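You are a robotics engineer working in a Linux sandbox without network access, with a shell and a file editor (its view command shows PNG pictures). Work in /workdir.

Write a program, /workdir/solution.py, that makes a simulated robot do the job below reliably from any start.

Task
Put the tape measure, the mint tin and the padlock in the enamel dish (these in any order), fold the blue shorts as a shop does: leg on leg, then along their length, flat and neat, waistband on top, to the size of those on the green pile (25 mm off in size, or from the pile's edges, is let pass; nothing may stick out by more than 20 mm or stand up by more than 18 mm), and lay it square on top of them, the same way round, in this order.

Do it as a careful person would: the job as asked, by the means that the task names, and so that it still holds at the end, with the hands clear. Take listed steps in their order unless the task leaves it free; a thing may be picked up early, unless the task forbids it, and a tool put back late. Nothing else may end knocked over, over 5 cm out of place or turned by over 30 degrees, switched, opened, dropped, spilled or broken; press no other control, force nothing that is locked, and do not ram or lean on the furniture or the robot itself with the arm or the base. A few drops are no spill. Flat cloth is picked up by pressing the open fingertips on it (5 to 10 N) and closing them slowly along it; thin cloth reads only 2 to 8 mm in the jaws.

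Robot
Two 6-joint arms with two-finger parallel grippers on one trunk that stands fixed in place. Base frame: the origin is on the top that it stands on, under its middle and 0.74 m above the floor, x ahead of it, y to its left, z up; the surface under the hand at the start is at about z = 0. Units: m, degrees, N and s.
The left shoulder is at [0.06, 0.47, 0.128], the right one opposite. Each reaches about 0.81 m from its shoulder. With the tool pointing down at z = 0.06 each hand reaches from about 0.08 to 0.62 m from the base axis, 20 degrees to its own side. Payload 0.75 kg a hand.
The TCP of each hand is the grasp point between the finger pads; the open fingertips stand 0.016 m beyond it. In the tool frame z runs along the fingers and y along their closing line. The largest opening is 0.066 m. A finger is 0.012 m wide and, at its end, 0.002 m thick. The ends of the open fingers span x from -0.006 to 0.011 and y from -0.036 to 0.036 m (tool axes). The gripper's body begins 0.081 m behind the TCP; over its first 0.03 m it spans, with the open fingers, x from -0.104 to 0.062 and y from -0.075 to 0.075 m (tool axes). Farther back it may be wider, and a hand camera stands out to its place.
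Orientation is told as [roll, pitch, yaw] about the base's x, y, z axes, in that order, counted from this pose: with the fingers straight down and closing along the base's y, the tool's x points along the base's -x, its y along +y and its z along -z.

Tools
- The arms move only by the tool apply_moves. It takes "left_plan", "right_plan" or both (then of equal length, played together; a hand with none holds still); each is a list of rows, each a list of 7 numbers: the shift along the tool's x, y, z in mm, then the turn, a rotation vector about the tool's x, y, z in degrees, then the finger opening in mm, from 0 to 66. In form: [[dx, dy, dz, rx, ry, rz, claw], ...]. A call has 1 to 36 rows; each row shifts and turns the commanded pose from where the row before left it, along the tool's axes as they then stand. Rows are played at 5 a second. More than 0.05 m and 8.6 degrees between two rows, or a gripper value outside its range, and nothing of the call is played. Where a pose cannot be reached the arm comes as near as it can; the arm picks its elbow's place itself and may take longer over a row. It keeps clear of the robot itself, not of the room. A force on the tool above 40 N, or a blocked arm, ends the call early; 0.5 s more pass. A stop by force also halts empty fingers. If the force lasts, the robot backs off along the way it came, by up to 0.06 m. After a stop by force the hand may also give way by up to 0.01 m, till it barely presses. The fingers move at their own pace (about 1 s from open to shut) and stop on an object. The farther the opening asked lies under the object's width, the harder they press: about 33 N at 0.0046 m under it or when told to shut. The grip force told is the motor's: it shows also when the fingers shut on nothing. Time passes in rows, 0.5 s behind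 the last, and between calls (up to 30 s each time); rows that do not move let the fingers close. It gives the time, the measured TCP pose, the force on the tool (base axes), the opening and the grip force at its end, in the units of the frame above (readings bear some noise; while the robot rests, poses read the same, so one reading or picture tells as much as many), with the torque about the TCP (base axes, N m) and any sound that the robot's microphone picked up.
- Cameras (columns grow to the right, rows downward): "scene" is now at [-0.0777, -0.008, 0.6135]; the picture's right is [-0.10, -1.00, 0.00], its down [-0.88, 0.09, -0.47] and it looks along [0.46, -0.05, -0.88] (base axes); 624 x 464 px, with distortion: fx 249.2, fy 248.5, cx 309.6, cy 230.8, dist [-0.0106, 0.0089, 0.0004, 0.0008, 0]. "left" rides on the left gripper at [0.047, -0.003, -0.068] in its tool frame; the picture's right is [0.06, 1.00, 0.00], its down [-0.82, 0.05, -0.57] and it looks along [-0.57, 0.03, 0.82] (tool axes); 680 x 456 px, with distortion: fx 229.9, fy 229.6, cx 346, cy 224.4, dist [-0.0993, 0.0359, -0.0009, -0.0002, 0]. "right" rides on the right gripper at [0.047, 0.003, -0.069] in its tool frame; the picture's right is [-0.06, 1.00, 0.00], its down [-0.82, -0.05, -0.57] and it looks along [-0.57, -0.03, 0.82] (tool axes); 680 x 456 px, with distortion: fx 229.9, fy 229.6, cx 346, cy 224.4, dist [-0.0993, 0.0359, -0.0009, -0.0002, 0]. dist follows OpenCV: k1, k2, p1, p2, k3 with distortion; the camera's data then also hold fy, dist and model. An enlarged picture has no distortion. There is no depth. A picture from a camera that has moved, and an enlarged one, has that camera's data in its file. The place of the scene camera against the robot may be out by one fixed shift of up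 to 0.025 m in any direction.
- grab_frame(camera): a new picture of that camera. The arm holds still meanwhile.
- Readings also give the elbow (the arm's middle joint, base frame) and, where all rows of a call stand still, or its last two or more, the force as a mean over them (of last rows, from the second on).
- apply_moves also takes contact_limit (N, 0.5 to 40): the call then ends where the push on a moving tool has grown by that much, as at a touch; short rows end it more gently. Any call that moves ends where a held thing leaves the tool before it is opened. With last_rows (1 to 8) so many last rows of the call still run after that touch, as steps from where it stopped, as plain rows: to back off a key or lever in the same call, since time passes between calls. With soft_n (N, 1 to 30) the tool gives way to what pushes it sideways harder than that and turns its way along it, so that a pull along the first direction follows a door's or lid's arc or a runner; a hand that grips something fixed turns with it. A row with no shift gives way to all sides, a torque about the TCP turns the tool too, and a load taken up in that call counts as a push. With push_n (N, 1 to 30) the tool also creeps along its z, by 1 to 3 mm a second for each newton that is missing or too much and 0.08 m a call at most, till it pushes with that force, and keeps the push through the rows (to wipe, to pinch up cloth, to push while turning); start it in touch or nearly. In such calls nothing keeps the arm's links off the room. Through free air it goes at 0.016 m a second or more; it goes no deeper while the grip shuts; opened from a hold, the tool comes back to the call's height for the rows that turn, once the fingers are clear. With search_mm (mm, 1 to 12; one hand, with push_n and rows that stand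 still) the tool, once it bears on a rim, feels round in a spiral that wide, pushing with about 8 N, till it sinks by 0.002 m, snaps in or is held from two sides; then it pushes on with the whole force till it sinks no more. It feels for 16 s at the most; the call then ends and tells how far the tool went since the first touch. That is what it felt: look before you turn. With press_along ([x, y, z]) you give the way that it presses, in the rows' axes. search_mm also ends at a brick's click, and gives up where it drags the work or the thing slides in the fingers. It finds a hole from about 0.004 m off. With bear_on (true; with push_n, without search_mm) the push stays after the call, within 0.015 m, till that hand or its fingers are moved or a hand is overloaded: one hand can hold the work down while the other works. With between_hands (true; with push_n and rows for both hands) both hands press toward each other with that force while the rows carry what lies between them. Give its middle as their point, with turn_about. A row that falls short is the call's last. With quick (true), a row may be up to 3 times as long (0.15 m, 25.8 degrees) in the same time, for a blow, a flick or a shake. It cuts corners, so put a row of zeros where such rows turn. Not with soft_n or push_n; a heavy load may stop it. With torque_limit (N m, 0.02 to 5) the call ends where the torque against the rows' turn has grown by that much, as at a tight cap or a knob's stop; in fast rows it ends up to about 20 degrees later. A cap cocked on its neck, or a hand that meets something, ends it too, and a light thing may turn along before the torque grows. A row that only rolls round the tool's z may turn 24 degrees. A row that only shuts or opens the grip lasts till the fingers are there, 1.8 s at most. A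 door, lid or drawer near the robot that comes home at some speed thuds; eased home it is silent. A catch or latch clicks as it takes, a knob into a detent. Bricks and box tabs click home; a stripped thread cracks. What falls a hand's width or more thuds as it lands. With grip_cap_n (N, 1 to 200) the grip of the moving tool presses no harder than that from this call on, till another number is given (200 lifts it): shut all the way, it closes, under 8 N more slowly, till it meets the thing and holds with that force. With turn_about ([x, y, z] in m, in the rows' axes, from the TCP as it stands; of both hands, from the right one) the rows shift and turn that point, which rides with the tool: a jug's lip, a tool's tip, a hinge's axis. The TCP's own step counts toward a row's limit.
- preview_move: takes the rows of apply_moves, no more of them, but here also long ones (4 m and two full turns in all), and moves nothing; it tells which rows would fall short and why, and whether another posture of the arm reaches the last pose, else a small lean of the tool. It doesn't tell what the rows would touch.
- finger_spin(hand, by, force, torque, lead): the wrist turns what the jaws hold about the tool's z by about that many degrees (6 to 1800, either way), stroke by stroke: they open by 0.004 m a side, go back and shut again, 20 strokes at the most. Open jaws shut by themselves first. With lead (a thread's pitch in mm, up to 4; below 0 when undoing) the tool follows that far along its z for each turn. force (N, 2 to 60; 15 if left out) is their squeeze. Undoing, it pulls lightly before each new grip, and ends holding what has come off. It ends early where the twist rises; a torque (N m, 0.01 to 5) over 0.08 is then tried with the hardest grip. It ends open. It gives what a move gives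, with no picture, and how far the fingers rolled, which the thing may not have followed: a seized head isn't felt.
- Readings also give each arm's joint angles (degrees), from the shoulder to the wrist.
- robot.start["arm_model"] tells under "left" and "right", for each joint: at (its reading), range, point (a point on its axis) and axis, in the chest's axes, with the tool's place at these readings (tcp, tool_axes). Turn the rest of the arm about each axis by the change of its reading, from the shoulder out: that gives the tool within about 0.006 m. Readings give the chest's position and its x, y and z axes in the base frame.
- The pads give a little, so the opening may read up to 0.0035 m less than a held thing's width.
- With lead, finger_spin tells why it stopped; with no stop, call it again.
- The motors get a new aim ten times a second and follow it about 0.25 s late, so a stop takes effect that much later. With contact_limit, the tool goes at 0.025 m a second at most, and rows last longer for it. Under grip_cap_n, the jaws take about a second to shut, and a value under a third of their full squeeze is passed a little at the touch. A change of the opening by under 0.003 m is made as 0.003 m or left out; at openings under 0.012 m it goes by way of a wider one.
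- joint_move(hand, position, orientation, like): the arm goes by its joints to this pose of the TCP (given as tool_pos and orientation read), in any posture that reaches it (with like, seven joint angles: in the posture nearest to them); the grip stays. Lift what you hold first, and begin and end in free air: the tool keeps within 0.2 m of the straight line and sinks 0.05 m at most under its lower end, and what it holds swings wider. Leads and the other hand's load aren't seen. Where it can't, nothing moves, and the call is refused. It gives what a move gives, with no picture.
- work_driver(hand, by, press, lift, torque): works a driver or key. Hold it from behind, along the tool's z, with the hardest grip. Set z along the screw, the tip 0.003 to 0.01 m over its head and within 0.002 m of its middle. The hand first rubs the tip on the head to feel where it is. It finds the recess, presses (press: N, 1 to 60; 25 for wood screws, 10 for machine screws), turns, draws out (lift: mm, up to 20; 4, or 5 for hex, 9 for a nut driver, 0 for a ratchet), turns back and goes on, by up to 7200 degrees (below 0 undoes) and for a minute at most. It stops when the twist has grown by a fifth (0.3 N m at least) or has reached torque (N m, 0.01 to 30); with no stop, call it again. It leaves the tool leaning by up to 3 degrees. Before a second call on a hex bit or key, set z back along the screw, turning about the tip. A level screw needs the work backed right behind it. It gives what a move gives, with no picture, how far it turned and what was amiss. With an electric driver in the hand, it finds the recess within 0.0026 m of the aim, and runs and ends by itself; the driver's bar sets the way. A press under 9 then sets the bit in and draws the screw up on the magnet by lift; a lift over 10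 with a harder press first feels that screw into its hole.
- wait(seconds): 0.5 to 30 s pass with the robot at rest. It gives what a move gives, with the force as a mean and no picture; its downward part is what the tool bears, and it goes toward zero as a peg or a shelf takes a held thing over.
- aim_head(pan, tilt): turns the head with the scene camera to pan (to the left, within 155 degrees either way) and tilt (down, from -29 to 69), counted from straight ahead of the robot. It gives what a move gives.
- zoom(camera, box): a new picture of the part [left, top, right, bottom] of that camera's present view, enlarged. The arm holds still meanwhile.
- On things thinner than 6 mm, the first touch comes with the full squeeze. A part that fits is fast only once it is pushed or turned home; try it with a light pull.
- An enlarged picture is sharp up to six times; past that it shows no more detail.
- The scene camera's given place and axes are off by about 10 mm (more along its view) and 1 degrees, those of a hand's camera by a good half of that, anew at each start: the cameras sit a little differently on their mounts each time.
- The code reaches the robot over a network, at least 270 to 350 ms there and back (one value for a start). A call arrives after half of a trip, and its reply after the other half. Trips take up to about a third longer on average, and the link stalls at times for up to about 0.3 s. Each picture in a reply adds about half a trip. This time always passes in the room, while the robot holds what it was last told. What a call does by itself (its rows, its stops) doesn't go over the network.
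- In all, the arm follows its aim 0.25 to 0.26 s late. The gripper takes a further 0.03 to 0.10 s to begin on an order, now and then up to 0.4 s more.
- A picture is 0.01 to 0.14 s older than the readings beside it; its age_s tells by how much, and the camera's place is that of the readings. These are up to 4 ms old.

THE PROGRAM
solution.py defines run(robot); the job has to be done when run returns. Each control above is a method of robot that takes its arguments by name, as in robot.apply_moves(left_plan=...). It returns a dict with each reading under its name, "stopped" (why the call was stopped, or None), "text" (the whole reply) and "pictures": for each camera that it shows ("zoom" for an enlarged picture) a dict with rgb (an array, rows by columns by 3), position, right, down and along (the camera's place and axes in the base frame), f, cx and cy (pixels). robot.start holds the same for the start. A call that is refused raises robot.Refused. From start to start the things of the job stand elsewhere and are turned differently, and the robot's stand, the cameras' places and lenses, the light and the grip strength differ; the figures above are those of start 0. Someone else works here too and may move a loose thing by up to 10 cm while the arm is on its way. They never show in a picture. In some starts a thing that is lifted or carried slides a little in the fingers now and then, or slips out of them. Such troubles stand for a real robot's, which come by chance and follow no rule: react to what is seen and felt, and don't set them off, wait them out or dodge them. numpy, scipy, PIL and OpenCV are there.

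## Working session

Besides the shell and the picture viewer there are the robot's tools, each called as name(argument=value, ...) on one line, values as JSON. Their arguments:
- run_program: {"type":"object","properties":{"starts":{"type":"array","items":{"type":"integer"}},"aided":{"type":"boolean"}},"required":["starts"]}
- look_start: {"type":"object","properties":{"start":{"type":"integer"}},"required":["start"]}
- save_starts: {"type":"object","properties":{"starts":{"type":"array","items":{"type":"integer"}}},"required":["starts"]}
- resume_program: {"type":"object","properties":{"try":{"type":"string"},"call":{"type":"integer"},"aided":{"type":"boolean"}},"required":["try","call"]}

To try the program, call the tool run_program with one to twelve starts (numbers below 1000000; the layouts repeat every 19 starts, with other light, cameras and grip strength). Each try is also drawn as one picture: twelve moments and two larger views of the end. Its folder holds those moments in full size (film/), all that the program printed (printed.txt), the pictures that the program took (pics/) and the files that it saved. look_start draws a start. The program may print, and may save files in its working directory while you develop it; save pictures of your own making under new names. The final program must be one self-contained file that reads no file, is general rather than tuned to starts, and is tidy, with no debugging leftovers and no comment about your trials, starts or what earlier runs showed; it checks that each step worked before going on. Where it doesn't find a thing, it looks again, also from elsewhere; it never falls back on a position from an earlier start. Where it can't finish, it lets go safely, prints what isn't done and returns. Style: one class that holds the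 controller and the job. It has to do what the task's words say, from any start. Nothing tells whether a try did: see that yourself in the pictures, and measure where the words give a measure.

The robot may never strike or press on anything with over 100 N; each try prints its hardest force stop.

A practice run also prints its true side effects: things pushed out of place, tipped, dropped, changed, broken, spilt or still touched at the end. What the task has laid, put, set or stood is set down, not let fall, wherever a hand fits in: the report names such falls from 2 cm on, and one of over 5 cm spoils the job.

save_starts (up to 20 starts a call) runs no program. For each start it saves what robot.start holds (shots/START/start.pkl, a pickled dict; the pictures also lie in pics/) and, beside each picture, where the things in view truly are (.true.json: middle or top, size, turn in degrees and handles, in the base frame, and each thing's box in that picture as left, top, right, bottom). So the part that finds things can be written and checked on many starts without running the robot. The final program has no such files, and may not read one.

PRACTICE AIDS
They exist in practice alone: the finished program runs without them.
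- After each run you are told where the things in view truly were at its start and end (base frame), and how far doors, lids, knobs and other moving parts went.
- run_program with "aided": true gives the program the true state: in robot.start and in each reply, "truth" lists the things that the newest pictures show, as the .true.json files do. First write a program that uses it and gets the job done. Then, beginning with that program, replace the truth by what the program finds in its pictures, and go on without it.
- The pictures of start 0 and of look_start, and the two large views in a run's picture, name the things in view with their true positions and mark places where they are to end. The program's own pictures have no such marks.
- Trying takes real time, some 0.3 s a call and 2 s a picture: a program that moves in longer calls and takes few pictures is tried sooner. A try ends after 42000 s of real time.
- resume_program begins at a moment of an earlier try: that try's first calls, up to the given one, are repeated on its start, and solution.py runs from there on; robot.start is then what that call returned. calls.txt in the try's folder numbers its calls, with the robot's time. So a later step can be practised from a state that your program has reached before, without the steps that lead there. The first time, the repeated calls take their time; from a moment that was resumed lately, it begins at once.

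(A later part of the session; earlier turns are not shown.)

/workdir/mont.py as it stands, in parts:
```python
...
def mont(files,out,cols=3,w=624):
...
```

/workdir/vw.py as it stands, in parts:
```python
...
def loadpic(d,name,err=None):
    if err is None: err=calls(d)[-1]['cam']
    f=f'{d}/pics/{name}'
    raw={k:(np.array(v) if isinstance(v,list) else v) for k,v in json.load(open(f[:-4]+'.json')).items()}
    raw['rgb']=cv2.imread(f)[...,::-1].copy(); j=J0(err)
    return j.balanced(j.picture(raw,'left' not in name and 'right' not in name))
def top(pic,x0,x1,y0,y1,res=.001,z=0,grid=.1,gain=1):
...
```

View /workdir/v/a.png

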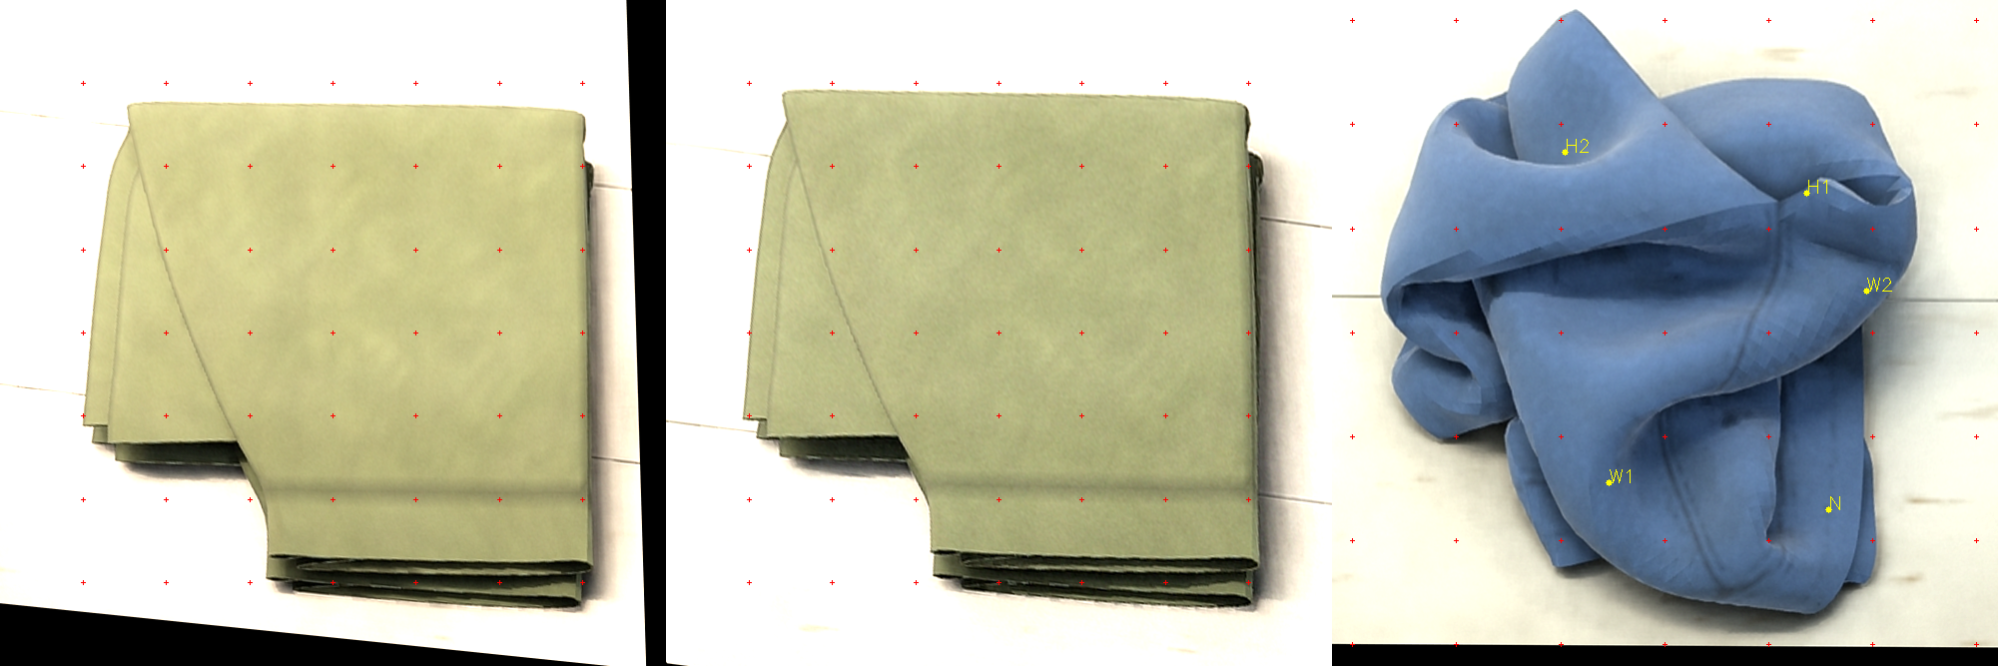

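```bash
mkdir -p /workdir/sim && cd /workdir/sim && cat > jit.py <<'E'
"""Tiny python-subset -> x86-64 compiler. Types: i int, v vec4 (scalars broadcast), V/F/I arrays (vec4/f32/i32)."""
import ast,inspect,ctypes,mmap,struct,textwrap,numpy as np
IR=[0,1,2,6,8,9,10,11]
class jit:
    def __init__(s,f):
        t=ast.parse(textwrap.dedent(inspect.getsource(f))).body[0]
        s.slot={}; s.type={}; s.b=bytearray(); s.fix=[]; s.lab={}; s.n=0; s.loops=[]
        raw=np.zeros(16*1024+16,np.uint8); o=-raw.ctypes.data%16; s.mem=raw[o:o+16*1024]
        s.mf=s.mem.view(np.float32).reshape(-1,4); s.mi=s.mem.view(np.int64).reshape(-1,2)
        s.args=[(a.arg,a.annotation.value) for a in t.args.args]
        for a,k in s.args: s.var(a,k)
        s.mem.view(np.uint32).reshape(-1,4)[s.var('#abs','v')//16]=0x7fffffff
        s.block(t.body); s.b+=b'\xc3'
        for p,l in s.fix: s.b[p:p+4]=struct.pack('<i',s.lab[l]-p-4)
        s.m=mmap.mmap(-1,len(s.b),prot=7); s.m.write(s.b)
        s.f=ctypes.CFUNCTYPE(ctypes.c_int64,ctypes.c_void_p)(ctypes.addressof(ctypes.c_char.from_buffer(s.m))); s.p=s.mem.ctypes.data
    def __call__(s,*a):
        assert len(a)==len(s.args)
        for n,((_,k),x) in enumerate(zip(s.args,a)):
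            if k=='v': s.mf[n]=x
            elif k=='i': s.mi[n,0]=x
            else:
                assert x.dtype==(np.int32 if k=='I' else np.float32) and x.flags.c_contiguous
                s.mi[n,0]=x.ctypes.data
        return s.f(s.p)
    def var(s,n,k=None):
        if n not in s.slot:
            assert k,n
            s.slot[n]=16*len(s.slot); s.type[n]=k
        assert k is None or s.type[n]==k,(n,k)
        return s.slot[n]
    def op(s,pre,code,reg,rm,w=0,imm=b''):
        x=0
        if isinstance(rm,int): base=rm; tail=bytes([0xc0|(reg&7)<<3|rm&7])
        elif rm[0]=='s': base=7; tail=bytes([0x87|(reg&7)<<3])+struct.pack('<i',rm[1])
        else: base=rm[1]; tail=bytes([(reg&7)<<3|base&7])
        rex=0x40|w<<3|(reg>>3)<<2|base>>3
        s.b+=pre+(bytes([rex]) if rex!=0x40 else b'')+code+tail+imm
    def sse(s,c,r,rm,imm=None,pre=b''): s.op(pre,b'\x0f'+(bytes([c]) if isinstance(c,int) else c),r,rm,0,b'' if imm is None else bytes([imm]))
    def new(s): s.n+=1; return s.n
    def mark(s,l): s.lab[l]=len(s.b)
    def jmp(s,l,cc=None):
        s.b+=b'\xe9' if cc is None else bytes([15,0x80|cc]); s.fix.append((len(s.b),l)); s.b+=bytes(4)
    def addr(s,e,i,v):
        assert s.ex(e.slice,i,v)=='i'; k=s.type[e.value.id]
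        s.op(b'',b'\xc1',4,IR[i],1,bytes([4 if k=='V' else 2])); s.op(b'',b'\x03',IR[i],('s',s.var(e.value.id)),1); return k
    def ex(s,e,i=0,v=0):
        r=IR[i]
        if isinstance(e,ast.UnaryOp):
            if isinstance(e.operand,ast.Constant): e=ast.Constant(-e.operand.value)
            else: e=ast.BinOp(ast.Constant(0.),ast.Sub(),e.operand)
        if isinstance(e,ast.Constant):
            if isinstance(e.value,int): s.op(b'',b'\xc7',0,r,1,struct.pack('<i',e.value)); return 'i'
            o=s.var('#%r'%e.value,'v'); s.mf[o//16]=e.value; s.sse(0x28,v,('s',o)); return 'v'
        if isinstance(e,ast.Name):
            o=s.var(e.id)
            if s.type[e.id]=='v': s.sse(0x28,v,('s',o)); return 'v'
            s.op(b'',b'\x8b',r,('s',o),1); return 'i'
        if isinstance(e,ast.Subscript):
            k=s.addr(e,i,v)
            if k=='I': s.op(b'',b'\x63',r,('m',r),1); return 'i'
            if k=='V': s.sse(0x10,v,('m',r))
            else: s.sse(0x10,v,('m',r),pre=b'\xf3'); s.sse(0xc6,v,v,0)
            return 'v'
        if isinstance(e,ast.BinOp):
            k=s.ex(e.left,i,v); n=type(e.op).__name__
            assert s.ex(e.right,i+(k=='i'),v+(k=='v'))==k,ast.unparse(e)
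            if k=='v': s.sse({'Add':0x58,'Sub':0x5c,'Mult':0x59,'Div':0x5e}[n],v,v+1)
            else: s.op(b'',{'Add':b'\x03','Sub':b'\x2b','Mult':b'\x0f\xaf','BitAnd':b'\x23'}[n],r,IR[i+1],1)
            return k
        n=e.func.id
        if n=='float': s.ex(e.args[0],i,v); s.sse(0x57,v,v); s.op(b'\xf3',b'\x0f\x2a',v,r,1); s.sse(0xc6,v,v,0); return 'v'
        for j,a in enumerate(e.args): assert s.ex(a,i,v+j)=='v',ast.unparse(e)
        sh=lambda a,b,m:s.sse(0x70,a,b,m,b'\x66')
        if n=='int': s.op(b'\xf3',b'\x0f\x2c',r,v,1); return 'i'
        if n=='dot': s.sse(0x59,v,v+1); sh(v+1,v,0x55); sh(v+2,v,0xaa); sh(v,v,0); s.sse(0x58,v,v+1); s.sse(0x58,v,v+2)
        elif n=='cross': sh(v+2,v,0xc9); sh(v+3,v+1,0xc9); s.sse(0x59,v,v+3); s.sse(0x59,v+2,v+1); s.sse(0x5c,v,v+2); sh(v,v,0xc9)
        elif n=='sqrt': s.sse(0x51,v,v)
        elif n in('min','max'): s.sse(0x5d if n=='min' else 0x5f,v,v+1)
        elif n=='abs': s.sse(0x54,v,('s',s.var('#abs')))
        elif n in'XYZW': sh(v,v,0x55*'XYZW'.index(n))
        elif n=='vec':
            for j in(1,2,3): s.sse(b'\x3a\x0c',v,v+j,1<<j,b'\x66')
        else: raise NameError(n)
        return 'v'
    def cond(s,e,l,when):
        if isinstance(e,ast.BoolOp):
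            if isinstance(e.op,ast.Or)==when:
                for x in e.values: s.cond(x,l,when)
            else:
                k=s.new()
                for x in e.values[:-1]: s.cond(x,k,not when)
                s.cond(e.values[-1],l,when); s.mark(k)
            return
        assert len(e.ops)==1
        k=s.ex(e.left); assert s.ex(e.comparators[0],1,1)==k,ast.unparse(e); n=type(e.ops[0]).__name__
        if k=='i': s.op(b'',b'\x3b',0,1,1); cc={'Lt':12,'GtE':13,'LtE':14,'Gt':15,'Eq':4,'NotEq':5}[n]
        else: s.sse(0x2f,0,1); cc={'Lt':2,'GtE':3,'LtE':6,'Gt':7,'Eq':4,'NotEq':5}[n]
        s.jmp(l,cc if when else cc^1)
    def assign(s,t,e):
        k=s.ex(e)
        if isinstance(t,ast.Name):
            o=('s',s.var(t.id,k)); s.sse(0x29,0,o) if k=='v' else s.op(b'',b'\x89',0,o,1)
        else:
            a=s.addr(t,1,1); assert (a=='I')==(k=='i')
            s.op(b'',b'\x89',0,('m',1)) if a=='I' else s.sse(0x11,0,('m',1),pre=b'' if a=='V' else b'\xf3')
    def block(s,B):
        for t in B:
            if isinstance(t,ast.Assign): s.assign(t.targets[0],t.value)
            elif isinstance(t,ast.AugAssign): s.assign(t.target,ast.BinOp(t.target,t.op,t.value))
            elif isinstance(t,ast.If):
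                a,b=s.new(),s.new(); s.cond(t.test,a,False); s.block(t.body)
                if t.orelse: s.jmp(b)
                s.mark(a); s.block(t.orelse); s.mark(b)
            elif isinstance(t,(ast.For,ast.While)):
                a,c,b=s.new(),s.new(),s.new(); f=isinstance(t,ast.For)
                if f: g=t.iter.args; s.assign(t.target,g[0] if len(g)>1 else ast.Constant(0))
                s.mark(a); s.cond(ast.Compare(t.target,[ast.Lt()],[g[-1]]) if f else t.test,b,False)
                s.loops.append((c,b)); s.block(t.body); s.loops.pop(); s.mark(c)
                if f: s.assign(t.target,ast.BinOp(t.target,ast.Add(),ast.Constant(1)))
                s.jmp(a); s.mark(b)
            elif isinstance(t,ast.Continue): s.jmp(s.loops[-1][0])
            elif isinstance(t,ast.Break): s.jmp(s.loops[-1][1])
            elif isinstance(t,ast.Return): s.ex(t.value); s.b+=b'\xc3'
            else: raise SyntaxError(ast.unparse(t))
E
cat > cloth.py <<'E'
"""Local stand-in for the shorts (XPBD), for trying motions cheaply."""
import numpy as np,cv2,pickle
from jit import jit
f32=lambda a:np.ascontiguousarray(a,np.float32); i32=lambda a:np.ascontiguousarray(a,np.int32)
v4=lambda a:f32(np.c_[a,np.zeros(len(a))])
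@jit
def near(P:'V',n:'i',Q:'V',m:'i',same:'i',r:'v',head:'I',nxt:'I',out:'I',cap:'i'):
    for i in range(32768): head[i]=-1
    for i in range(m):
        c=(Q[i]+4.)/r; h=(int(X(c))&31)+32*(int(Y(c))&31)+1024*(int(Z(c))&31); nxt[i]=head[h]; head[h]=i
    k=0; r2=r*r
    for i in range(n):
        p=P[i]; c=(p+4.)/r; cx=int(X(c)); cy=int(Y(c)); cz=int(Z(c)); lo=-1
        if same==1: lo=i
        for a in range(cx-1,cx+2):
            for b in range(cy-1,cy+2):
                for d in range(cz-1,cz+2):
                    j=head[(a&31)+32*(b&31)+1024*(d&31)]
                    while j>lo:
                        e=Q[j]-p
                        if dot(e,e)<r2 and k<cap: out[2*k]=i; out[2*k+1]=j; k+=1
                        j=nxt[j]
    return k
@jit
def contacts(x:'V',vel:'V',T:'I',E:'I',A:'I',na:'i',B:'I',nb:'i',reach:'v',ahead:'v',CI:'I',CW:'V',CN:'V',A2:'I',B2:'I',cnt:'I',cap:'i'):
    k=0; k2=0
    for q in range(na):
        i=A[2*q]; t=3*A[2*q+1]; a=T[t]; b=T[t+1]; c=T[t+2]
        if i==a or i==b or i==c or k>=cap: continue
        e=x[b]-x[a]; f=x[c]-x[a]; p=x[i]-x[a]; ee=dot(e,e); ef=dot(e,f); ff=dot(f,f); pe=dot(p,e); pf=dot(p,f); D=1./(ee*ff-ef*ef+1e-14)
        u=max((pe*ff-pf*ef)*D,0.); w=max((pf*ee-pe*ef)*D,0.); s=1./max(u+w,1.); u*=s; w*=s
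        d=p-u*e-w*f; L=sqrt(dot(d,d))+1e-9; rv=vel[i]-vel[a]
        if L<reach+ahead*sqrt(dot(rv,rv)):
            A2[2*k2]=i; A2[2*k2+1]=A[2*q+1]; k2+=1
            CI[4*k]=i; CI[4*k+1]=a; CI[4*k+2]=b; CI[4*k+3]=c; CW[k]=vec(1.,u+w-1.,-u,-w); CN[k]=d/L; k+=1
    cnt[0]=k2; k2=0
    for q in range(nb):
        t=2*B[2*q]; i=E[t]; a=E[t+1]; t=2*B[2*q+1]; b=E[t]; c=E[t+1]
        if i==b or i==c or a==b or a==c or k>=cap: continue
        e=x[a]-x[i]; f=x[c]-x[b]; p=x[i]-x[b]; ee=dot(e,e); ef=dot(e,f); ff=dot(f,f); pe=dot(p,e); pf=dot(p,f)
        u=min(max((ef*pf-pe*ff)/(ee*ff-ef*ef+1e-12),0.),1.); w=min(max((ef*u+pf)/ff,0.),1.); u=min(max((ef*w-pe)/ee,0.),1.)
        d=p+u*e-w*f; L=sqrt(dot(d,d))+1e-9; rv=.5*(vel[i]+vel[a]-vel[b]-vel[c])
        if L<reach+ahead*sqrt(dot(rv,rv)):
            B2[2*k2]=B[2*q]; B2[2*k2+1]=B[2*q+1]; k2+=1
            if u>.04 and u<.96 and w>.04 and w<.96:
                CI[4*k]=i; CI[4*k+1]=a; CI[4*k+2]=b; CI[4*k+3]=c; CW[k]=vec(1.-u,u,w-1.,-w); CN[k]=d/L; k+=1
    cnt[1]=k2
    return k
@jit
def advance(x:'V',vel:'V',old:'V',im:'F',n:'i',E:'I',L0:'F',ne:'i',H:'I',K:'F',nh:'i',CI:'I',CW:'V',CN:'V',nc:'i',steps:'i',dt:'v',thick:'v',mu:'v',mut:'v',drag:'v',soft:'v',visc:'v',box:'V',nbox:'i'):
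    g=vec(0.,0.,-9.81,0.)*dt
    for st in range(steps):
        for q in range(nh):
            a=H[4*q]; b=H[4*q+1]; c=H[4*q+2]; i=H[4*q+3]
            ac=x[a]-x[c]; ai=x[a]-x[i]; bc=x[b]-x[c]; bi=x[b]-x[i]; e=x[i]-x[c]
            n1=cross(ac,ai); n2=cross(bi,bc); q1=dot(n1,n1)+1e-10; q2=dot(n2,n2)+1e-10; le=sqrt(dot(e,e)); e=e/le
            s=sqrt(max(.5-.5*dot(n1,n2)/sqrt((q1-1e-10)*(q2-1e-10)+1e-24),0.)); s=s*(2.+s*s*s)
            if dot(cross(n1,n2),e)<0.: s=-s
            s*=K[q]*dt; n1*=s/q1; n2*=s/q2
            vel[a]+=le*n1*im[a]; vel[b]+=le*n2*im[b]; vel[c]+=(dot(ai,e)*n1+dot(bi,e)*n2)*im[c]; vel[i]-=(dot(ac,e)*n1+dot(bc,e)*n2)*im[i]
        for i in range(n):
            old[i]=x[i]
            if im[i]>0.: vel[i]=vel[i]*(1.-drag*dt)+g
            x[i]+=vel[i]*dt
        for it in range(2):
            for q in range(ne):
                a=E[2*q]; b=E[2*q+1]; e=x[a]-x[b]; s=1.-L0[q]/sqrt(dot(e,e))
                s=max(s,0.)+soft*min(s,0.)+.3*min(s+.12,0.)
                e=(e*s+visc*(e-old[a]+old[b]))/(im[a]+im[b]+1e-6); x[a]-=e*im[a]; x[b]+=e*im[b]
            for q in range(nc):
                i=CI[4*q]; a=CI[4*q+1]; b=CI[4*q+2]; c=CI[4*q+3]; w=CW[q]; nn=CN[q]
                d=X(w)*x[i]+Y(w)*x[a]+Z(w)*x[b]+W(w)*x[c]; pen=thick-dot(d,nn)
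                if pen>0.:
                    d-=X(w)*old[i]+Y(w)*old[a]+Z(w)*old[b]+W(w)*old[c]; s=dot(d,nn); pen=max(min(pen,.00015-s),0.); d-=s*nn
                    wi=w*vec(im[i],im[a],im[b],im[c]); s=w*wi
                    d=(pen*nn-d*min(1.,mu*pen/sqrt(dot(d,d)+1e-18)))/(X(s)+Y(s)+Z(s)+W(s)+.02)
                    x[i]+=X(wi)*d; x[a]+=Y(wi)*d; x[b]+=Z(wi)*d; x[c]+=W(wi)*d
            for q in range(nbox):
                mid=box[3*q]; half=box[3*q+1]; ax=box[3*q+2]; ay=vec(-Y(ax),X(ax),0.,0.); rad=W(half); top=Z(mid+half)+rad
                for i in range(n):
                    if Z(x[i])<top and im[i]>0.:
                        d=x[i]-mid; d=vec(dot(d,ax),dot(d,ay),Z(d),0.); d-=min(max(d,-half),half); le=sqrt(dot(d,d))+1e-9; pen=min(rad-le,.003)
                        if pen>0.:
                            nn=(X(d)*ax+Y(d)*ay+vec(0.,0.,Z(d),0.))/le; d=x[i]-old[i]; d-=dot(d,nn)*nn
                            x[i]+=pen*nn-d*min(1.,mut*pen/sqrt(dot(d,d)+1e-18))
        for i in range(n): vel[i]=(x[i]-old[i])/dt
@jit
def raster(P:'V',T:'I',nt:'i',wd:'i',ht:'i',out:'V'):
    for t in range(nt):
        a=P[T[3*t]]; b=P[T[3*t+1]]; c=P[T[3*t+2]]; lo=min(a,min(b,c)); hi=min(max(a,max(b,c)),vec(float(wd-1),float(ht-1),1e9,0.))
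        if Z(lo)<=0.: continue
        lo=max(lo,0.); e=b-a; f=c-a; D=1./(X(e)*Y(f)-Y(e)*X(f)+1e-12)
        for y in range(int(Y(lo)),int(Y(hi))+1):
            py=float(y)-Y(a)
            for i in range(int(X(lo)),int(X(hi))+1):
                px=float(i)-X(a); u=(px*Y(f)-py*X(f))*D; w=(X(e)*py-Y(e)*px)*D
                if u>=0. and w>=0. and u+w<=1.:
                    z=Z(a+u*e+w*f)
                    if z>Z(out[y*wd+i]): out[y*wd+i]=vec(u,w,z,float(t))
SIDE_V=[0,.04,.085,.16,.22,.28,.36,.485]; SIDE_U=[.19,.19,.213,.243,.261,.276,.289,.303]; RISE=.29; LEN=.485; GAP=.05
side=lambda v:np.interp(v,SIDE_V,SIDE_U); inner=lambda v:np.interp(v,[RISE,LEN],[0,GAP])
def mesh(h):
    vs=np.r_[np.linspace(0,RISE,round(RISE/h/.87)+1),np.linspace(RISE,LEN,round((LEN-RISE)/h/.87)+1)[1:]]
    ids={}; P=[]; T=[]; rng=np.random.default_rng(0)
    for lay in(0,1):
        for sg in(1,-1):
            rows=[]
            for r,v in enumerate(vs):
                a,b=inner(v),side(v); u=np.arange(.5*((r+lay)%2)*h,1,h); u=np.r_[a,u[(u>a+.45*h)&(u<b-.5*h)],b]
                for _ in range(2): u[1:-1]=.5*u[1:-1]+.25*(u[2:]+u[:-2])
                row=[]
                for k,uu in enumerate(u):
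                    seam=k==len(u)-1 or (k==0 and v>=RISE-1e-9); key=(round(sg*uu,5)+0.,round(v,5),.5 if seam else lay)
                    if key not in ids: ids[key]=len(P); P.append((key[0],v+(0<r<len(vs)-1 and 0<k<len(u)-1)*rng.uniform(-.1,.1)*h,key[2]))
                    row.append((uu,ids[key]))
                rows.append(row)
            for A,B in zip(rows,rows[1:]):
                i=j=0
                while i<len(A)-1 or j<len(B)-1:
                    if j==len(B)-1 or(i<len(A)-1 and abs(A[i+1][0]-B[j][0])<abs(B[j+1][0]-A[i][0])): t=[A[i][1],A[i+1][1],B[j][1]]; i+=1
                    else: t=[A[i][1],B[j+1][1],B[j][1]]; j+=1
                    T.append(t if (sg>0)==(lay==1) else t[::-1])
    return np.array(P),np.array(T)
class Cloth:
    def __init__(s,h=.019,c=.022,seam=.15,mu=.6,mut=.5,drag=1.5,thick=.002):
        P,T=mesh(h); s.uv=P[:,:2]; s.layer=P[:,2]; s.T=i32(T); s.n=len(P); s.h=h; s.mu,s.mut,s.drag,s.thick=mu,mut,drag,thick
        opp={}
        for a,b,d in T: opp[a,b]=d; opp[b,d]=a; opp[d,a]=b
        E=sorted({(min(k),max(k)) for k in opp}); s.E=i32(np.random.default_rng(0).permutation(E)); s.L0=f32(np.linalg.norm(s.uv[s.E[:,0]]-s.uv[s.E[:,1]],axis=1))
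        s.H=i32([(opp[a,b],opp[b,a],a,b) for a,b in E if (a,b) in opp and (b,a) in opp]); U=s.uv[s.H]
        cr=lambda a,b:abs(a[:,0]*b[:,1]-a[:,1]*b[:,0])/2; e=U[:,3]-U[:,2]; A=cr(U[:,0]-U[:,2],e)+cr(U[:,1]-U[:,2],e)
        U=s.uv[T]; s.area=cr(U[:,1]-U[:,0],U[:,2]-U[:,0]).sum()
        s.K=f32(9.81*c**3*(e**2).sum(1)/A/(s.area/s.n)*np.where((s.layer[s.H[:,2:]]==.5).all(1),seam,1))
        s.cap=400000; z=lambda n:np.zeros(n,np.int32); s.buf=[z(2*s.cap) for _ in range(6)]; s.head=z(32768); s.nxt=z(len(E)); s.cnt=z(2)
        s.CI=z(4*s.cap); s.CW=np.zeros((s.cap,4),np.float32); s.CN=s.CW.copy(); s.old=np.zeros((s.n,4),np.float32)
        s.scene(); s.flat((.12,0),0)
    def scene(s,far=.62,pile=(.36,.5,0),dish=(.3,-.33,90)):
        s.far,s.pile,s.dish=far,pile,dish; B=[]
        def add(c,half,yaw,r): B.extend([[*c,0],[*(np.array(half)-r+.001),r],[np.cos(np.radians(yaw)),np.sin(np.radians(yaw)),0,0]])
        add((far-.6,0,-.03),(.6,1,.03),0,.015); t=np.radians(pile[2]); M=np.array([[np.cos(t),-np.sin(t)],[np.sin(t),np.cos(t)]])
        add((*(pile[:2]+M@[.037,0]),0),(.102,.15,.032),pile[2],.012); add((*(pile[:2]+M@[0,-.056]),0),(.139,.096,.032),pile[2],.012); add((*dish[:2],0),(.062,.08,.025),dish[2],.012)
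        s.box=f32(B)
    def flat(s,at,yaw):
        t=np.radians(yaw); u,v=s.uv.T
        s.put(np.c_[at[0]+v*np.cos(t)-u*np.sin(t),at[1]+v*np.sin(t)+u*np.cos(t),.002+.004*s.layer])
    def put(s,x): s.x=v4(x[:,:3]); s.v=s.x*0; s.im=np.ones(s.n,np.float32); s.held={}; s.quiet=0
    def grab(s,name,p,R,ids):
        s.held[name]=(ids,(s.x[ids,:3]-p)@R); s.im[ids]=0; s.quiet=0
    def drop(s,name):
        s.held.pop(name,0); s.im[:]=1; s.quiet=0
        for ids,_ in s.held.values(): s.im[ids]=0
    def tick(s,poses={}):
        """20 ms"""
        for k,(ids,loc) in s.held.items():
            p,R=poses[k]; s.v[ids,:3]=(p+loc@R.T-s.x[ids,:3])/.02
            if abs(s.v[ids]).max(initial=0)>1e-3: s.quiet=0
        if s.quiet>10: return
        x=s.x; A,B,A2,B2,A3,B3=s.buf; x0=x.copy()
        na=near(x,s.n,f32(x[s.T].mean(1)),len(s.T),0,s.h*1.15,s.head,s.nxt,A,s.cap); m=f32(x[s.E].mean(1)); nb=near(m,len(m),m,len(m),1,s.h*1.15,s.head,s.nxt,B,s.cap)
        contacts(x,s.v,s.T,s.E,A,na,B,nb,s.thick+.002,.03,s.CI,s.CW,s.CN,A2,B2,s.cnt,s.cap); na,nb=map(int,s.cnt)
        for _ in range(5):
            nc=contacts(x,s.v,s.T,s.E,A2,na,B2,nb,s.thick+.0005,.006,s.CI,s.CW,s.CN,A3,B3,s.cnt,s.cap)
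            advance(x,s.v,s.old,s.im,s.n,s.E,s.L0,len(s.E),s.H,s.K,len(s.H),s.CI,s.CW,s.CN,nc,3,.004/3,s.thick,s.mu,s.mut,s.drag,.02,.01,s.box,len(s.box)//3)
        s.nc=nc; s.quiet=s.quiet+1 if np.percentile(abs(x-x0).max(1),99)<.0002 else 0
    def point(s,u,v): return s.x[np.argsort(np.linalg.norm(s.uv-(u,v),axis=1))[0],:3]
def texture(u,v):
    u=abs(u); line=lambda d,w=.0009:np.exp(-.5*(d/w)**2); trip=lambda d:line(d)+line(abs(d)-.005)
    return 1-.16*np.minimum(1,line(v-.012)+trip(v-.04)+line(v-LEN+.02)+(v>.04)*trip(u-inner(v))+.6*trip(u-side(v)))
def render(c,pos,axes,f,centre,size,extra=(),debug=False):
    W,H=size; X=c.x[:,:3].astype(float); V=[X]; T=[c.T]; col=[]; n=c.n
    for v,t,k in extra: V.append(v); T.append(t+n); n+=len(v); col+=[k]*len(t)
    V=np.vstack(V); T=i32(np.vstack(T)); L=(V-pos)@axes.T; iz=np.where(L[:,2]>.02,1/np.maximum(L[:,2],.02),-1)
    out=np.zeros((H*W,4),np.float32); raster(v4(np.c_[L[:,:2]*iz[:,None]*f+centre,iz]),T,len(T),W,H,out)
    gy,gx=np.mgrid[:H,:W]; ray=np.c_[(gx.ravel()-centre[0])/f,(gy.ravel()-centre[1])/f,np.ones(W*H)]@axes; t=-(pos[2]+.003)/np.minimum(ray[:,2],-1e-6)
    tab=pos[0]+t*ray[:,0]<c.far; im=np.where(tab[:,None],[[215,210,200]],[[130,105,75]]).astype(np.float32)
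    hit=(out[:,2]>0)&(~tab|(out[:,2]>1/t)); tid=out[:,3].astype(int); N=np.cross(V[T[:,1]]-V[T[:,0]],V[T[:,2]]-V[T[:,0]]); N/=np.linalg.norm(N,axis=1)[:,None]+1e-12
    light=np.array([.45,.4,.8]); m=hit&(tid>=len(c.T))
    if m.any(): im[m]=np.array(col)[tid[m]-len(c.T)]*(.5+.6*abs(N[tid[m]]@light))[:,None]
    m=hit&(tid<len(c.T)); w=np.c_[1-out[m,0]-out[m,1],out[m,:2]][...,None]; tri=T[tid[m]]; VN=np.zeros_like(X)
    for k in range(3): np.add.at(VN,c.T[:,k],N[:len(c.T)])
    nn=(np.where((c.layer[tri]==.5)[...,None],6*N[tid[m]][:,None],VN[tri])*w).sum(1); nn/=np.linalg.norm(nn,axis=1)[:,None]+1e-9; nn*=-np.sign((N[tid[m]]*ray[m]).sum(1))[:,None]
    uv=(c.uv[tri]*w).sum(1); base=np.tile([75.,110,160],(len(uv),1))
    if debug: base[uv[:,0]<0]=(110,150,190); base[uv[:,1]<.04]+=(110,20,-60); base[uv[:,1]>LEN-.02]+=(0,80,-60)
    im[m]=base*((.5+.62*np.maximum(nn@light,-.2))*texture(*uv.T))[:,None]; im=im.reshape(H,W,3)
    dep=np.where(hit,1/np.maximum(out[:,2],1e-3),np.minimum(t,3)).reshape(H,W).astype(np.float32)
    im*=1-np.clip((dep-cv2.GaussianBlur(dep,(0,0),1.5))*(150 if debug else 60),0,.5 if debug else .25)[...,None]
    return np.clip(im,0,255).astype(np.uint8)
def prism(poly,z0,z1):
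    n=len(poly); V=np.r_[np.c_[poly,np.full(n,z1)],np.c_[poly,np.full(n,z0)],[[*np.mean(poly,0),z1]]]
    return V,np.array([t for i in range(n) for j in[(i+1)%n] for t in([i,j,2*n],[i,j,n+i],[j,n+j,n+i])])
def props(c):
    def place(P,q): t=np.radians(q[2]); return np.array(P)@np.array([[np.cos(t),np.sin(t)],[-np.sin(t),np.cos(t)]])+q[:2]
    return [(*prism(place([(-.139,-.153),(.139,-.153),(.139,.123),(-.06,.15),(-.066,.057),(-.1,.04),(-.139,.04)],c.pile),0,.032),(125,132,80)),
            (*prism(place([(-.062,-.08),(.062,-.08),(.062,.08),(-.062,.08)],c.dish),0,.023),(150,30,25)),
            (*prism([(.055*np.cos(a),.055*np.sin(a)) for a in np.arange(0,6.28,.4)],0,.02),(50,50,55))]
def view(c,eye=None,at=(.35,.1,0),span=.8,size=(480,400)):
    at=np.array(at,float); eye=at+(-1e-3,0,3) if eye is None else np.array(eye,float); z=at-eye; d=np.linalg.norm(z); z/=d; r=np.cross(z,[0,0,1]); r/=np.linalg.norm(r)
    return render(c,eye,np.array([r,np.cross(z,r),z]),size[0]*d/span,np.array(size)/2,size,props(c),True)[...,::-1].copy()
class Hands:
    """bare point grippers"""
    def __init__(s,c): s.c=c; s.p={}
    def grab(s,k,xy,r=.017):
        d=np.linalg.norm(s.c.x[:,:len(xy)]-xy,axis=1); ids=np.nonzero(d<max(r,d.min()+.003))[0]; s.p[k]=(np.array([*xy[:2],s.c.x[ids,2].min()],float),np.zeros(3)); s.c.grab(k,s.p[k][0],np.eye(3),ids)
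    def drop(s,*ks):
        for k in ks or list(s.p): s.c.drop(k); s.p.pop(k)
    def go(s,speed=.2,T=0,**to):
        from scipy.spatial.transform import Rotation as Rot
        a=dict(s.p); b={k:(np.array(to[k][:3],float),np.radians(np.r_[to[k][3:],0,0,0][:3]) if len(to[k])>3 else a[k][1]) if k in to else a[k] for k in a}
        n=int(max([T]+[np.linalg.norm(b[k][0]-a[k][0])/speed for k in a]+[abs(b[k][1]-a[k][1]).max()/.9 for k in a])/.02)+1
        for t in np.linspace(0,1,n+1)[1:]: s.c.tick({k:(a[k][0]+t*(b[k][0]-a[k][0]),Rot.from_euler('zyx',a[k][1]+t*(b[k][1]-a[k][1])).as_matrix()) for k in a})
        s.p=b
E
cat > t1.py <<'E'
import sys,time; sys.path.insert(0,'/workdir')
from cloth import *; from mont import mont
c=Cloth(); print(c.n,len(c.E),c.L0.min(),c.L0.max(),c.area); H=Hands(c); ims=[]; t=time.time()
H.go(T=1); ims.append(view(c)); print(time.time()-t,c.nc,c.x[:,2].max())
H.grab('a',(.3,.05)); H.go(a=(.3,.05,.6)); H.go(T=1); ims.append(view(c,(-.5,0,.6),(.3,0,.35))); print(time.time()-t,c.nc)
H.go(a=(.3,.05,.15)); H.drop(); H.go(T=1.5); ims.append(view(c,(-.07,0,.6),(.3,0.05,0),.5)); print(time.time()-t,c.nc,c.x[:,2].max())
H.grab('a',c.point(.19,0)); H.grab('b',c.point(-.19,0)); H.go(a=(.3,.15,.55),b=(.3,-.15,.55)); H.go(a=(.68,.19,.52),b=(.68,-.19,.52)); H.go(T=1); ims.append(view(c,(-.5,0,.6),(.6,0,.3)))
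H.go(a=(.66,.19,.2),b=(.66,-.19,.2)); H.go(a=(.45,.19,.06),b=(.45,-.19,.06)); ims.append(view(c,(-.07,0,.6),(.4,0,0)))
H.go(a=(.12,.19,.01),b=(.12,-.19,.01)); H.drop(); H.go(T=1); ims.append(view(c)); print(time.time()-t,c.nc,c.x[:,2].max())
mont(ims,'/workdir/v/a.png',3,480)
E
python3 t1.py
```

```text
1629 4796 0.012676008 0.02648466 0.4789197055555555
0.5252368450164795 6165 0.004139369
5.03167724609375 1349
9.812591075897217 3180 0.09453624
31.825235605239868 20535 0.08925838
```

View /workdir/v/a.png

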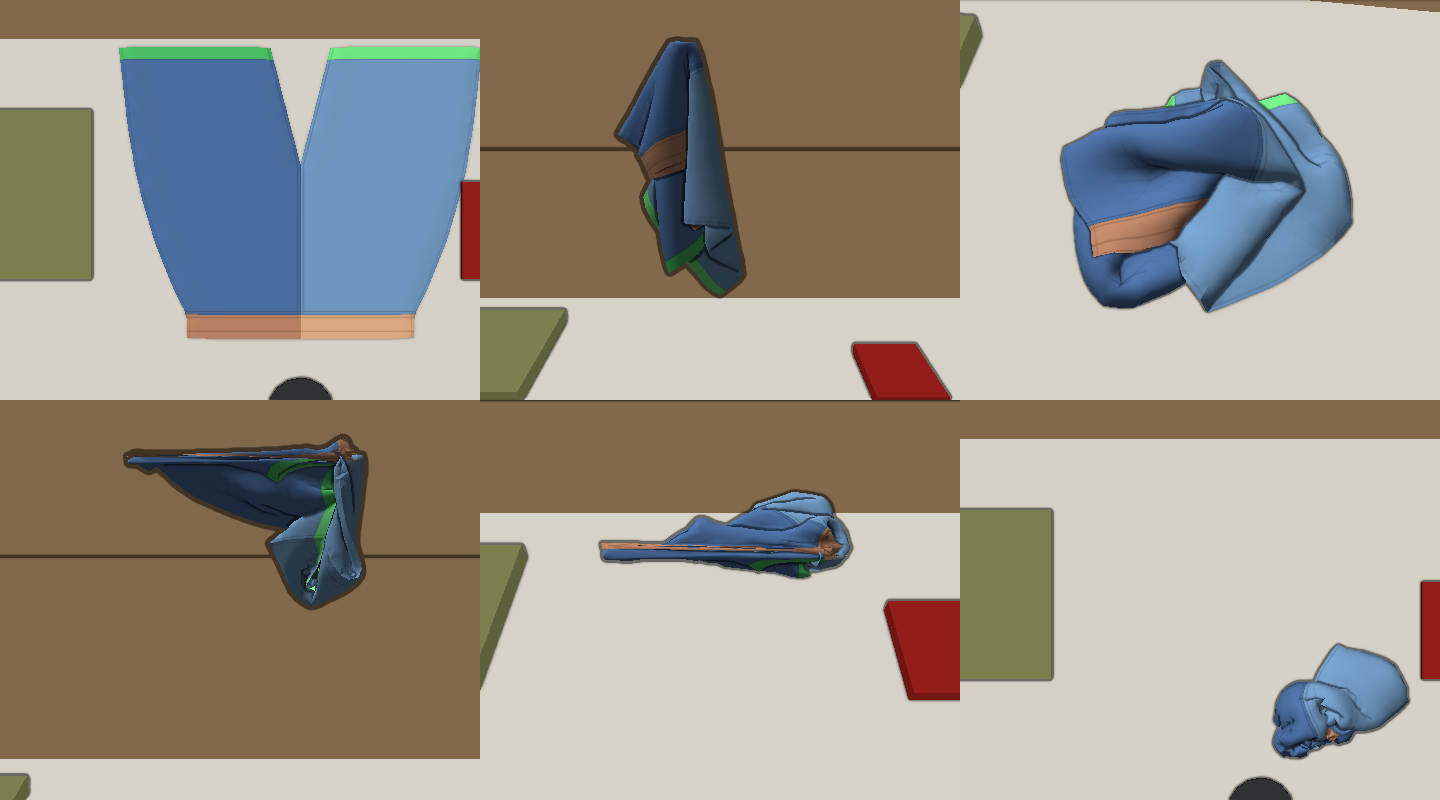

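```bash
cd /workdir/sim
cat > t2.py <<'E'
import sys,time; sys.path.insert(0,'/workdir')
from cloth import *; from mont import mont
from multiprocessing import Pool
def run(k):
    c=Cloth(); H=Hands(c); ims=[]; H.go(T=.5); F=lambda:ims.append(view(c,(-.3,0,.7),(.4,0.05,.25),.9)); S=lambda:(ims.append(view(c,at=(.36,.05,0))),cv2.putText(ims[-1],'%.3f'%c.x[:,2].max(),(5,20),0,.6,(0,0,255)))
    def both(x,z,w,y=0,**kw): H.go(a=(x,y+w,z),b=(x,y-w,z),**kw)
    if k<2:
        H.grab('a',(.135,.178)); H.grab('b',(.135,-.178)); w=.178; y=0; S()
    else:
        H.grab('b',(.135,-.178)); H.go(b=(.14,-.1,.12)); H.go(b=(.14,.08,.12)); H.go(b=(.135,.175,.015)); H.drop(); H.go(T=1); S()
        H.grab('a',(.135,.178)); H.grab('b',c.point(0,0)[:2]+(.015,.01)); w=.081; y=.05
    both(.3,.54,w,y); H.go(T=1); F()
    if k%2==0:
        both(.67,.53,w,y); both(.66,.2,w,y); both(.5,.07,w,y); F(); both(.13,.03,w,y)
    else:
        both(.62,.52,w,y); both(.5,.40,w,y); both(.35,.23,w,y); F(); both(.13,.03,w,y)
    H.drop(); H.go(T=1); S(); np.save(f's2_{k}.npy',c.x)
    return ims
mont(sum(Pool(2).map(run,range(4)),[]),'/workdir/v/a.png',4,400)
E
time python3 t2.py
```

```text
real	0m28.259s
user	0m54.836s
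sys	0m0.294s
```

View /workdir/v/a.png

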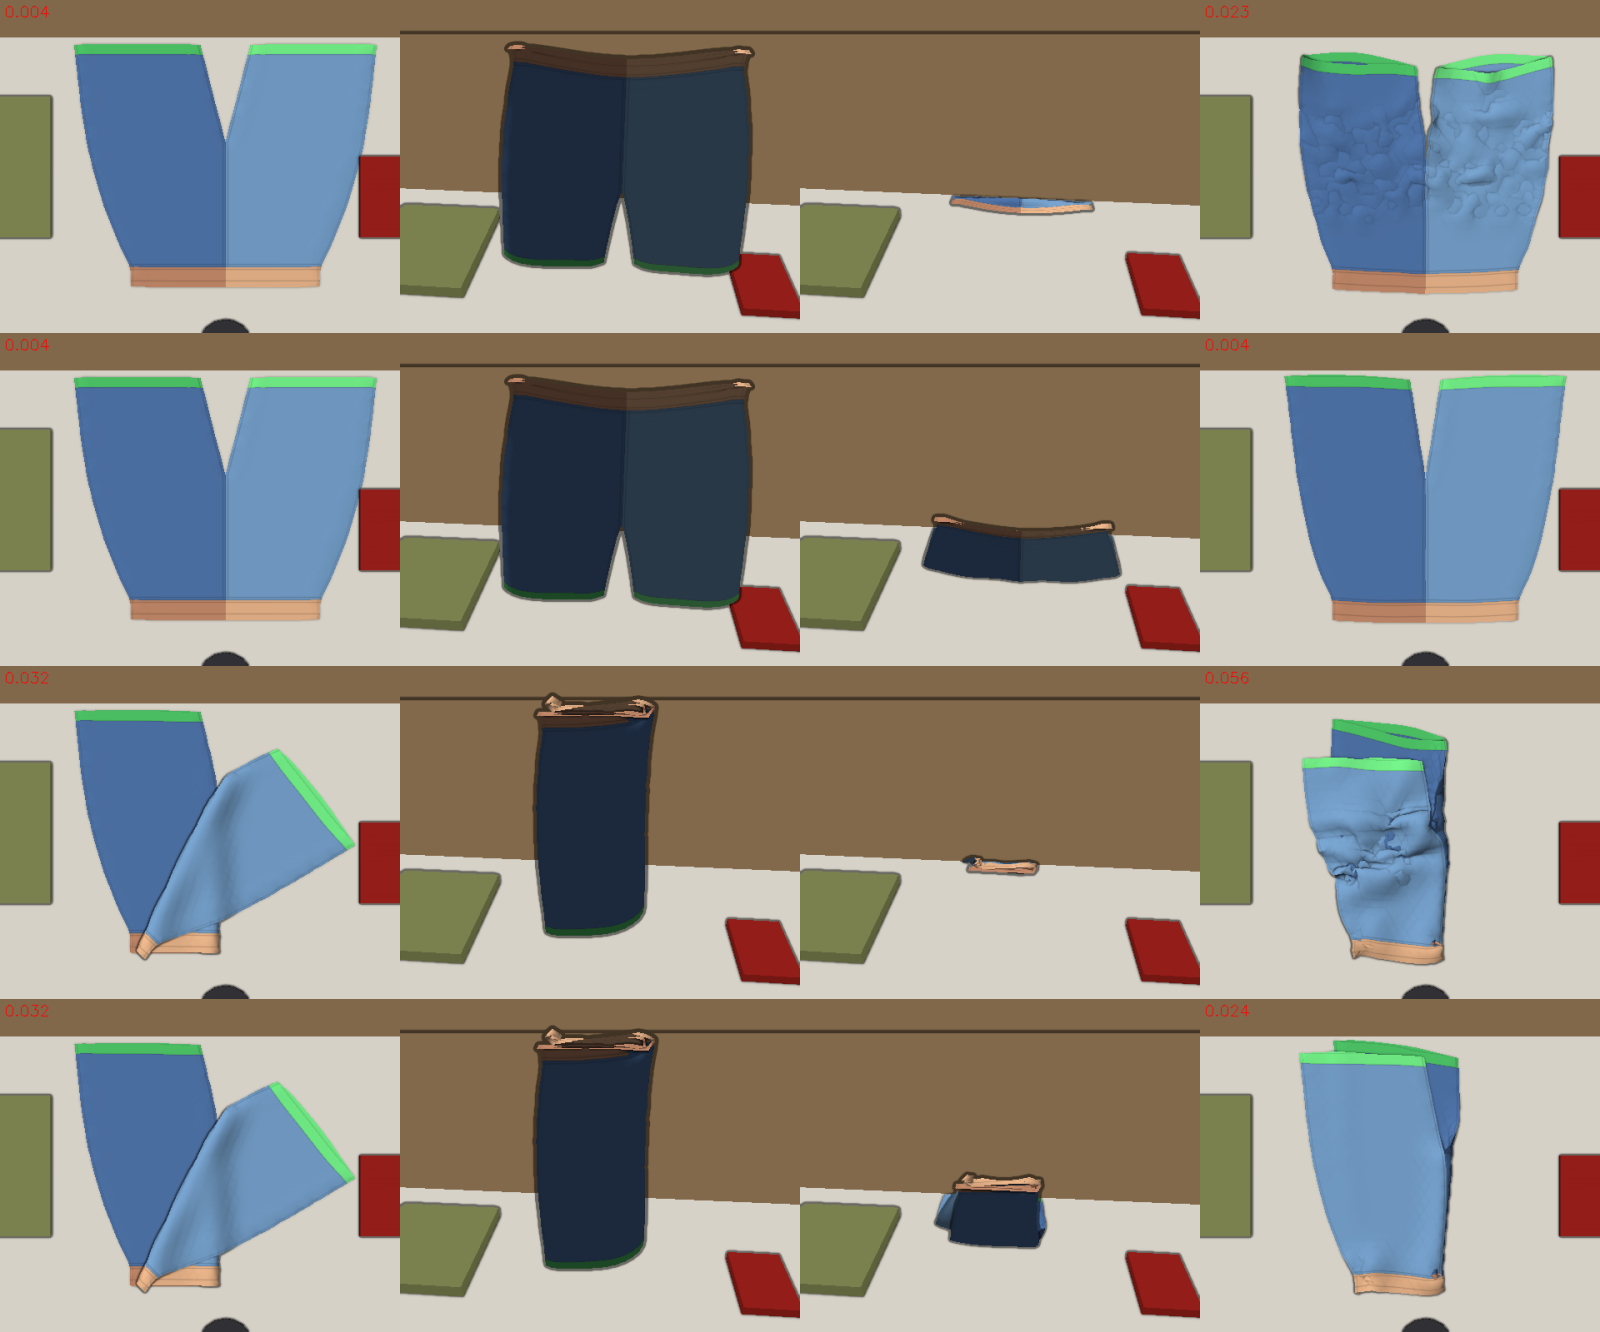

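```bash
cd /workdir/sim && cat > t3.py <<'E'
import sys,time; sys.path.insert(0,'/workdir')
from cloth import *; from mont import mont
from multiprocessing import Pool
def run(k):
    c=Cloth(); H=Hands(c); ims=[]; c.flat((.12,.04),0); H.go(T=.5); S=lambda:(ims.append(view(c,at=(.36,.05,0),span=.72)),cv2.putText(ims[-1],'%.3f'%c.x[:,2].max(),(5,20),0,.6,(0,0,255)))
    y=.04; arc=lambda x,r,t,f=.85:(x,y-r*np.cos(t),.01+f*r*np.sin(t))
    if k<2:
        f=(.9,.4)[k]
        H.grab('b',(.135,y-.178)); H.grab('a',(.59,y-.288))
        for i in range(1,13):
            t=i*np.pi/12; H.go(b=arc(.135,.175,t,f),a=arc(.59,.285,t,f))
            if i in(6,8,10): S()
    else:
        H.grab('b',(.135,y-.178))
        for i in range(1,7): H.go(b=arc(.135,.175,i*np.pi/6))
        S(); p=c.point(-.29,.47)[:2]; print(p); H.grab('a',p)
        if k==2: H.go(a=(.48,y-.05,.26)); H.go(a=arc(.58,.285,2.)); S(); H.go(a=arc(.59,.285,2.6)); S()
        else: H.go(a=(.36,y-.05,.2)); H.go(a=(.4,y+.2,.12)); S(); H.go(a=(.5,y+.28,.07)); S()
        H.go(a=arc(.59,.285,np.pi))
    H.drop(); H.go(T=1); S(); np.save(f's3_{k}.npy',c.x)
    return ims
mont(sum(Pool(2).map(run,range(4)),[]),'/workdir/v/a.png',4,360)
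E
time python3 t3.py
```

```text
[ 0.31768343 -0.20439143]
real	0m17.291s
user	0m32.521s
sys	0m0.317s
```

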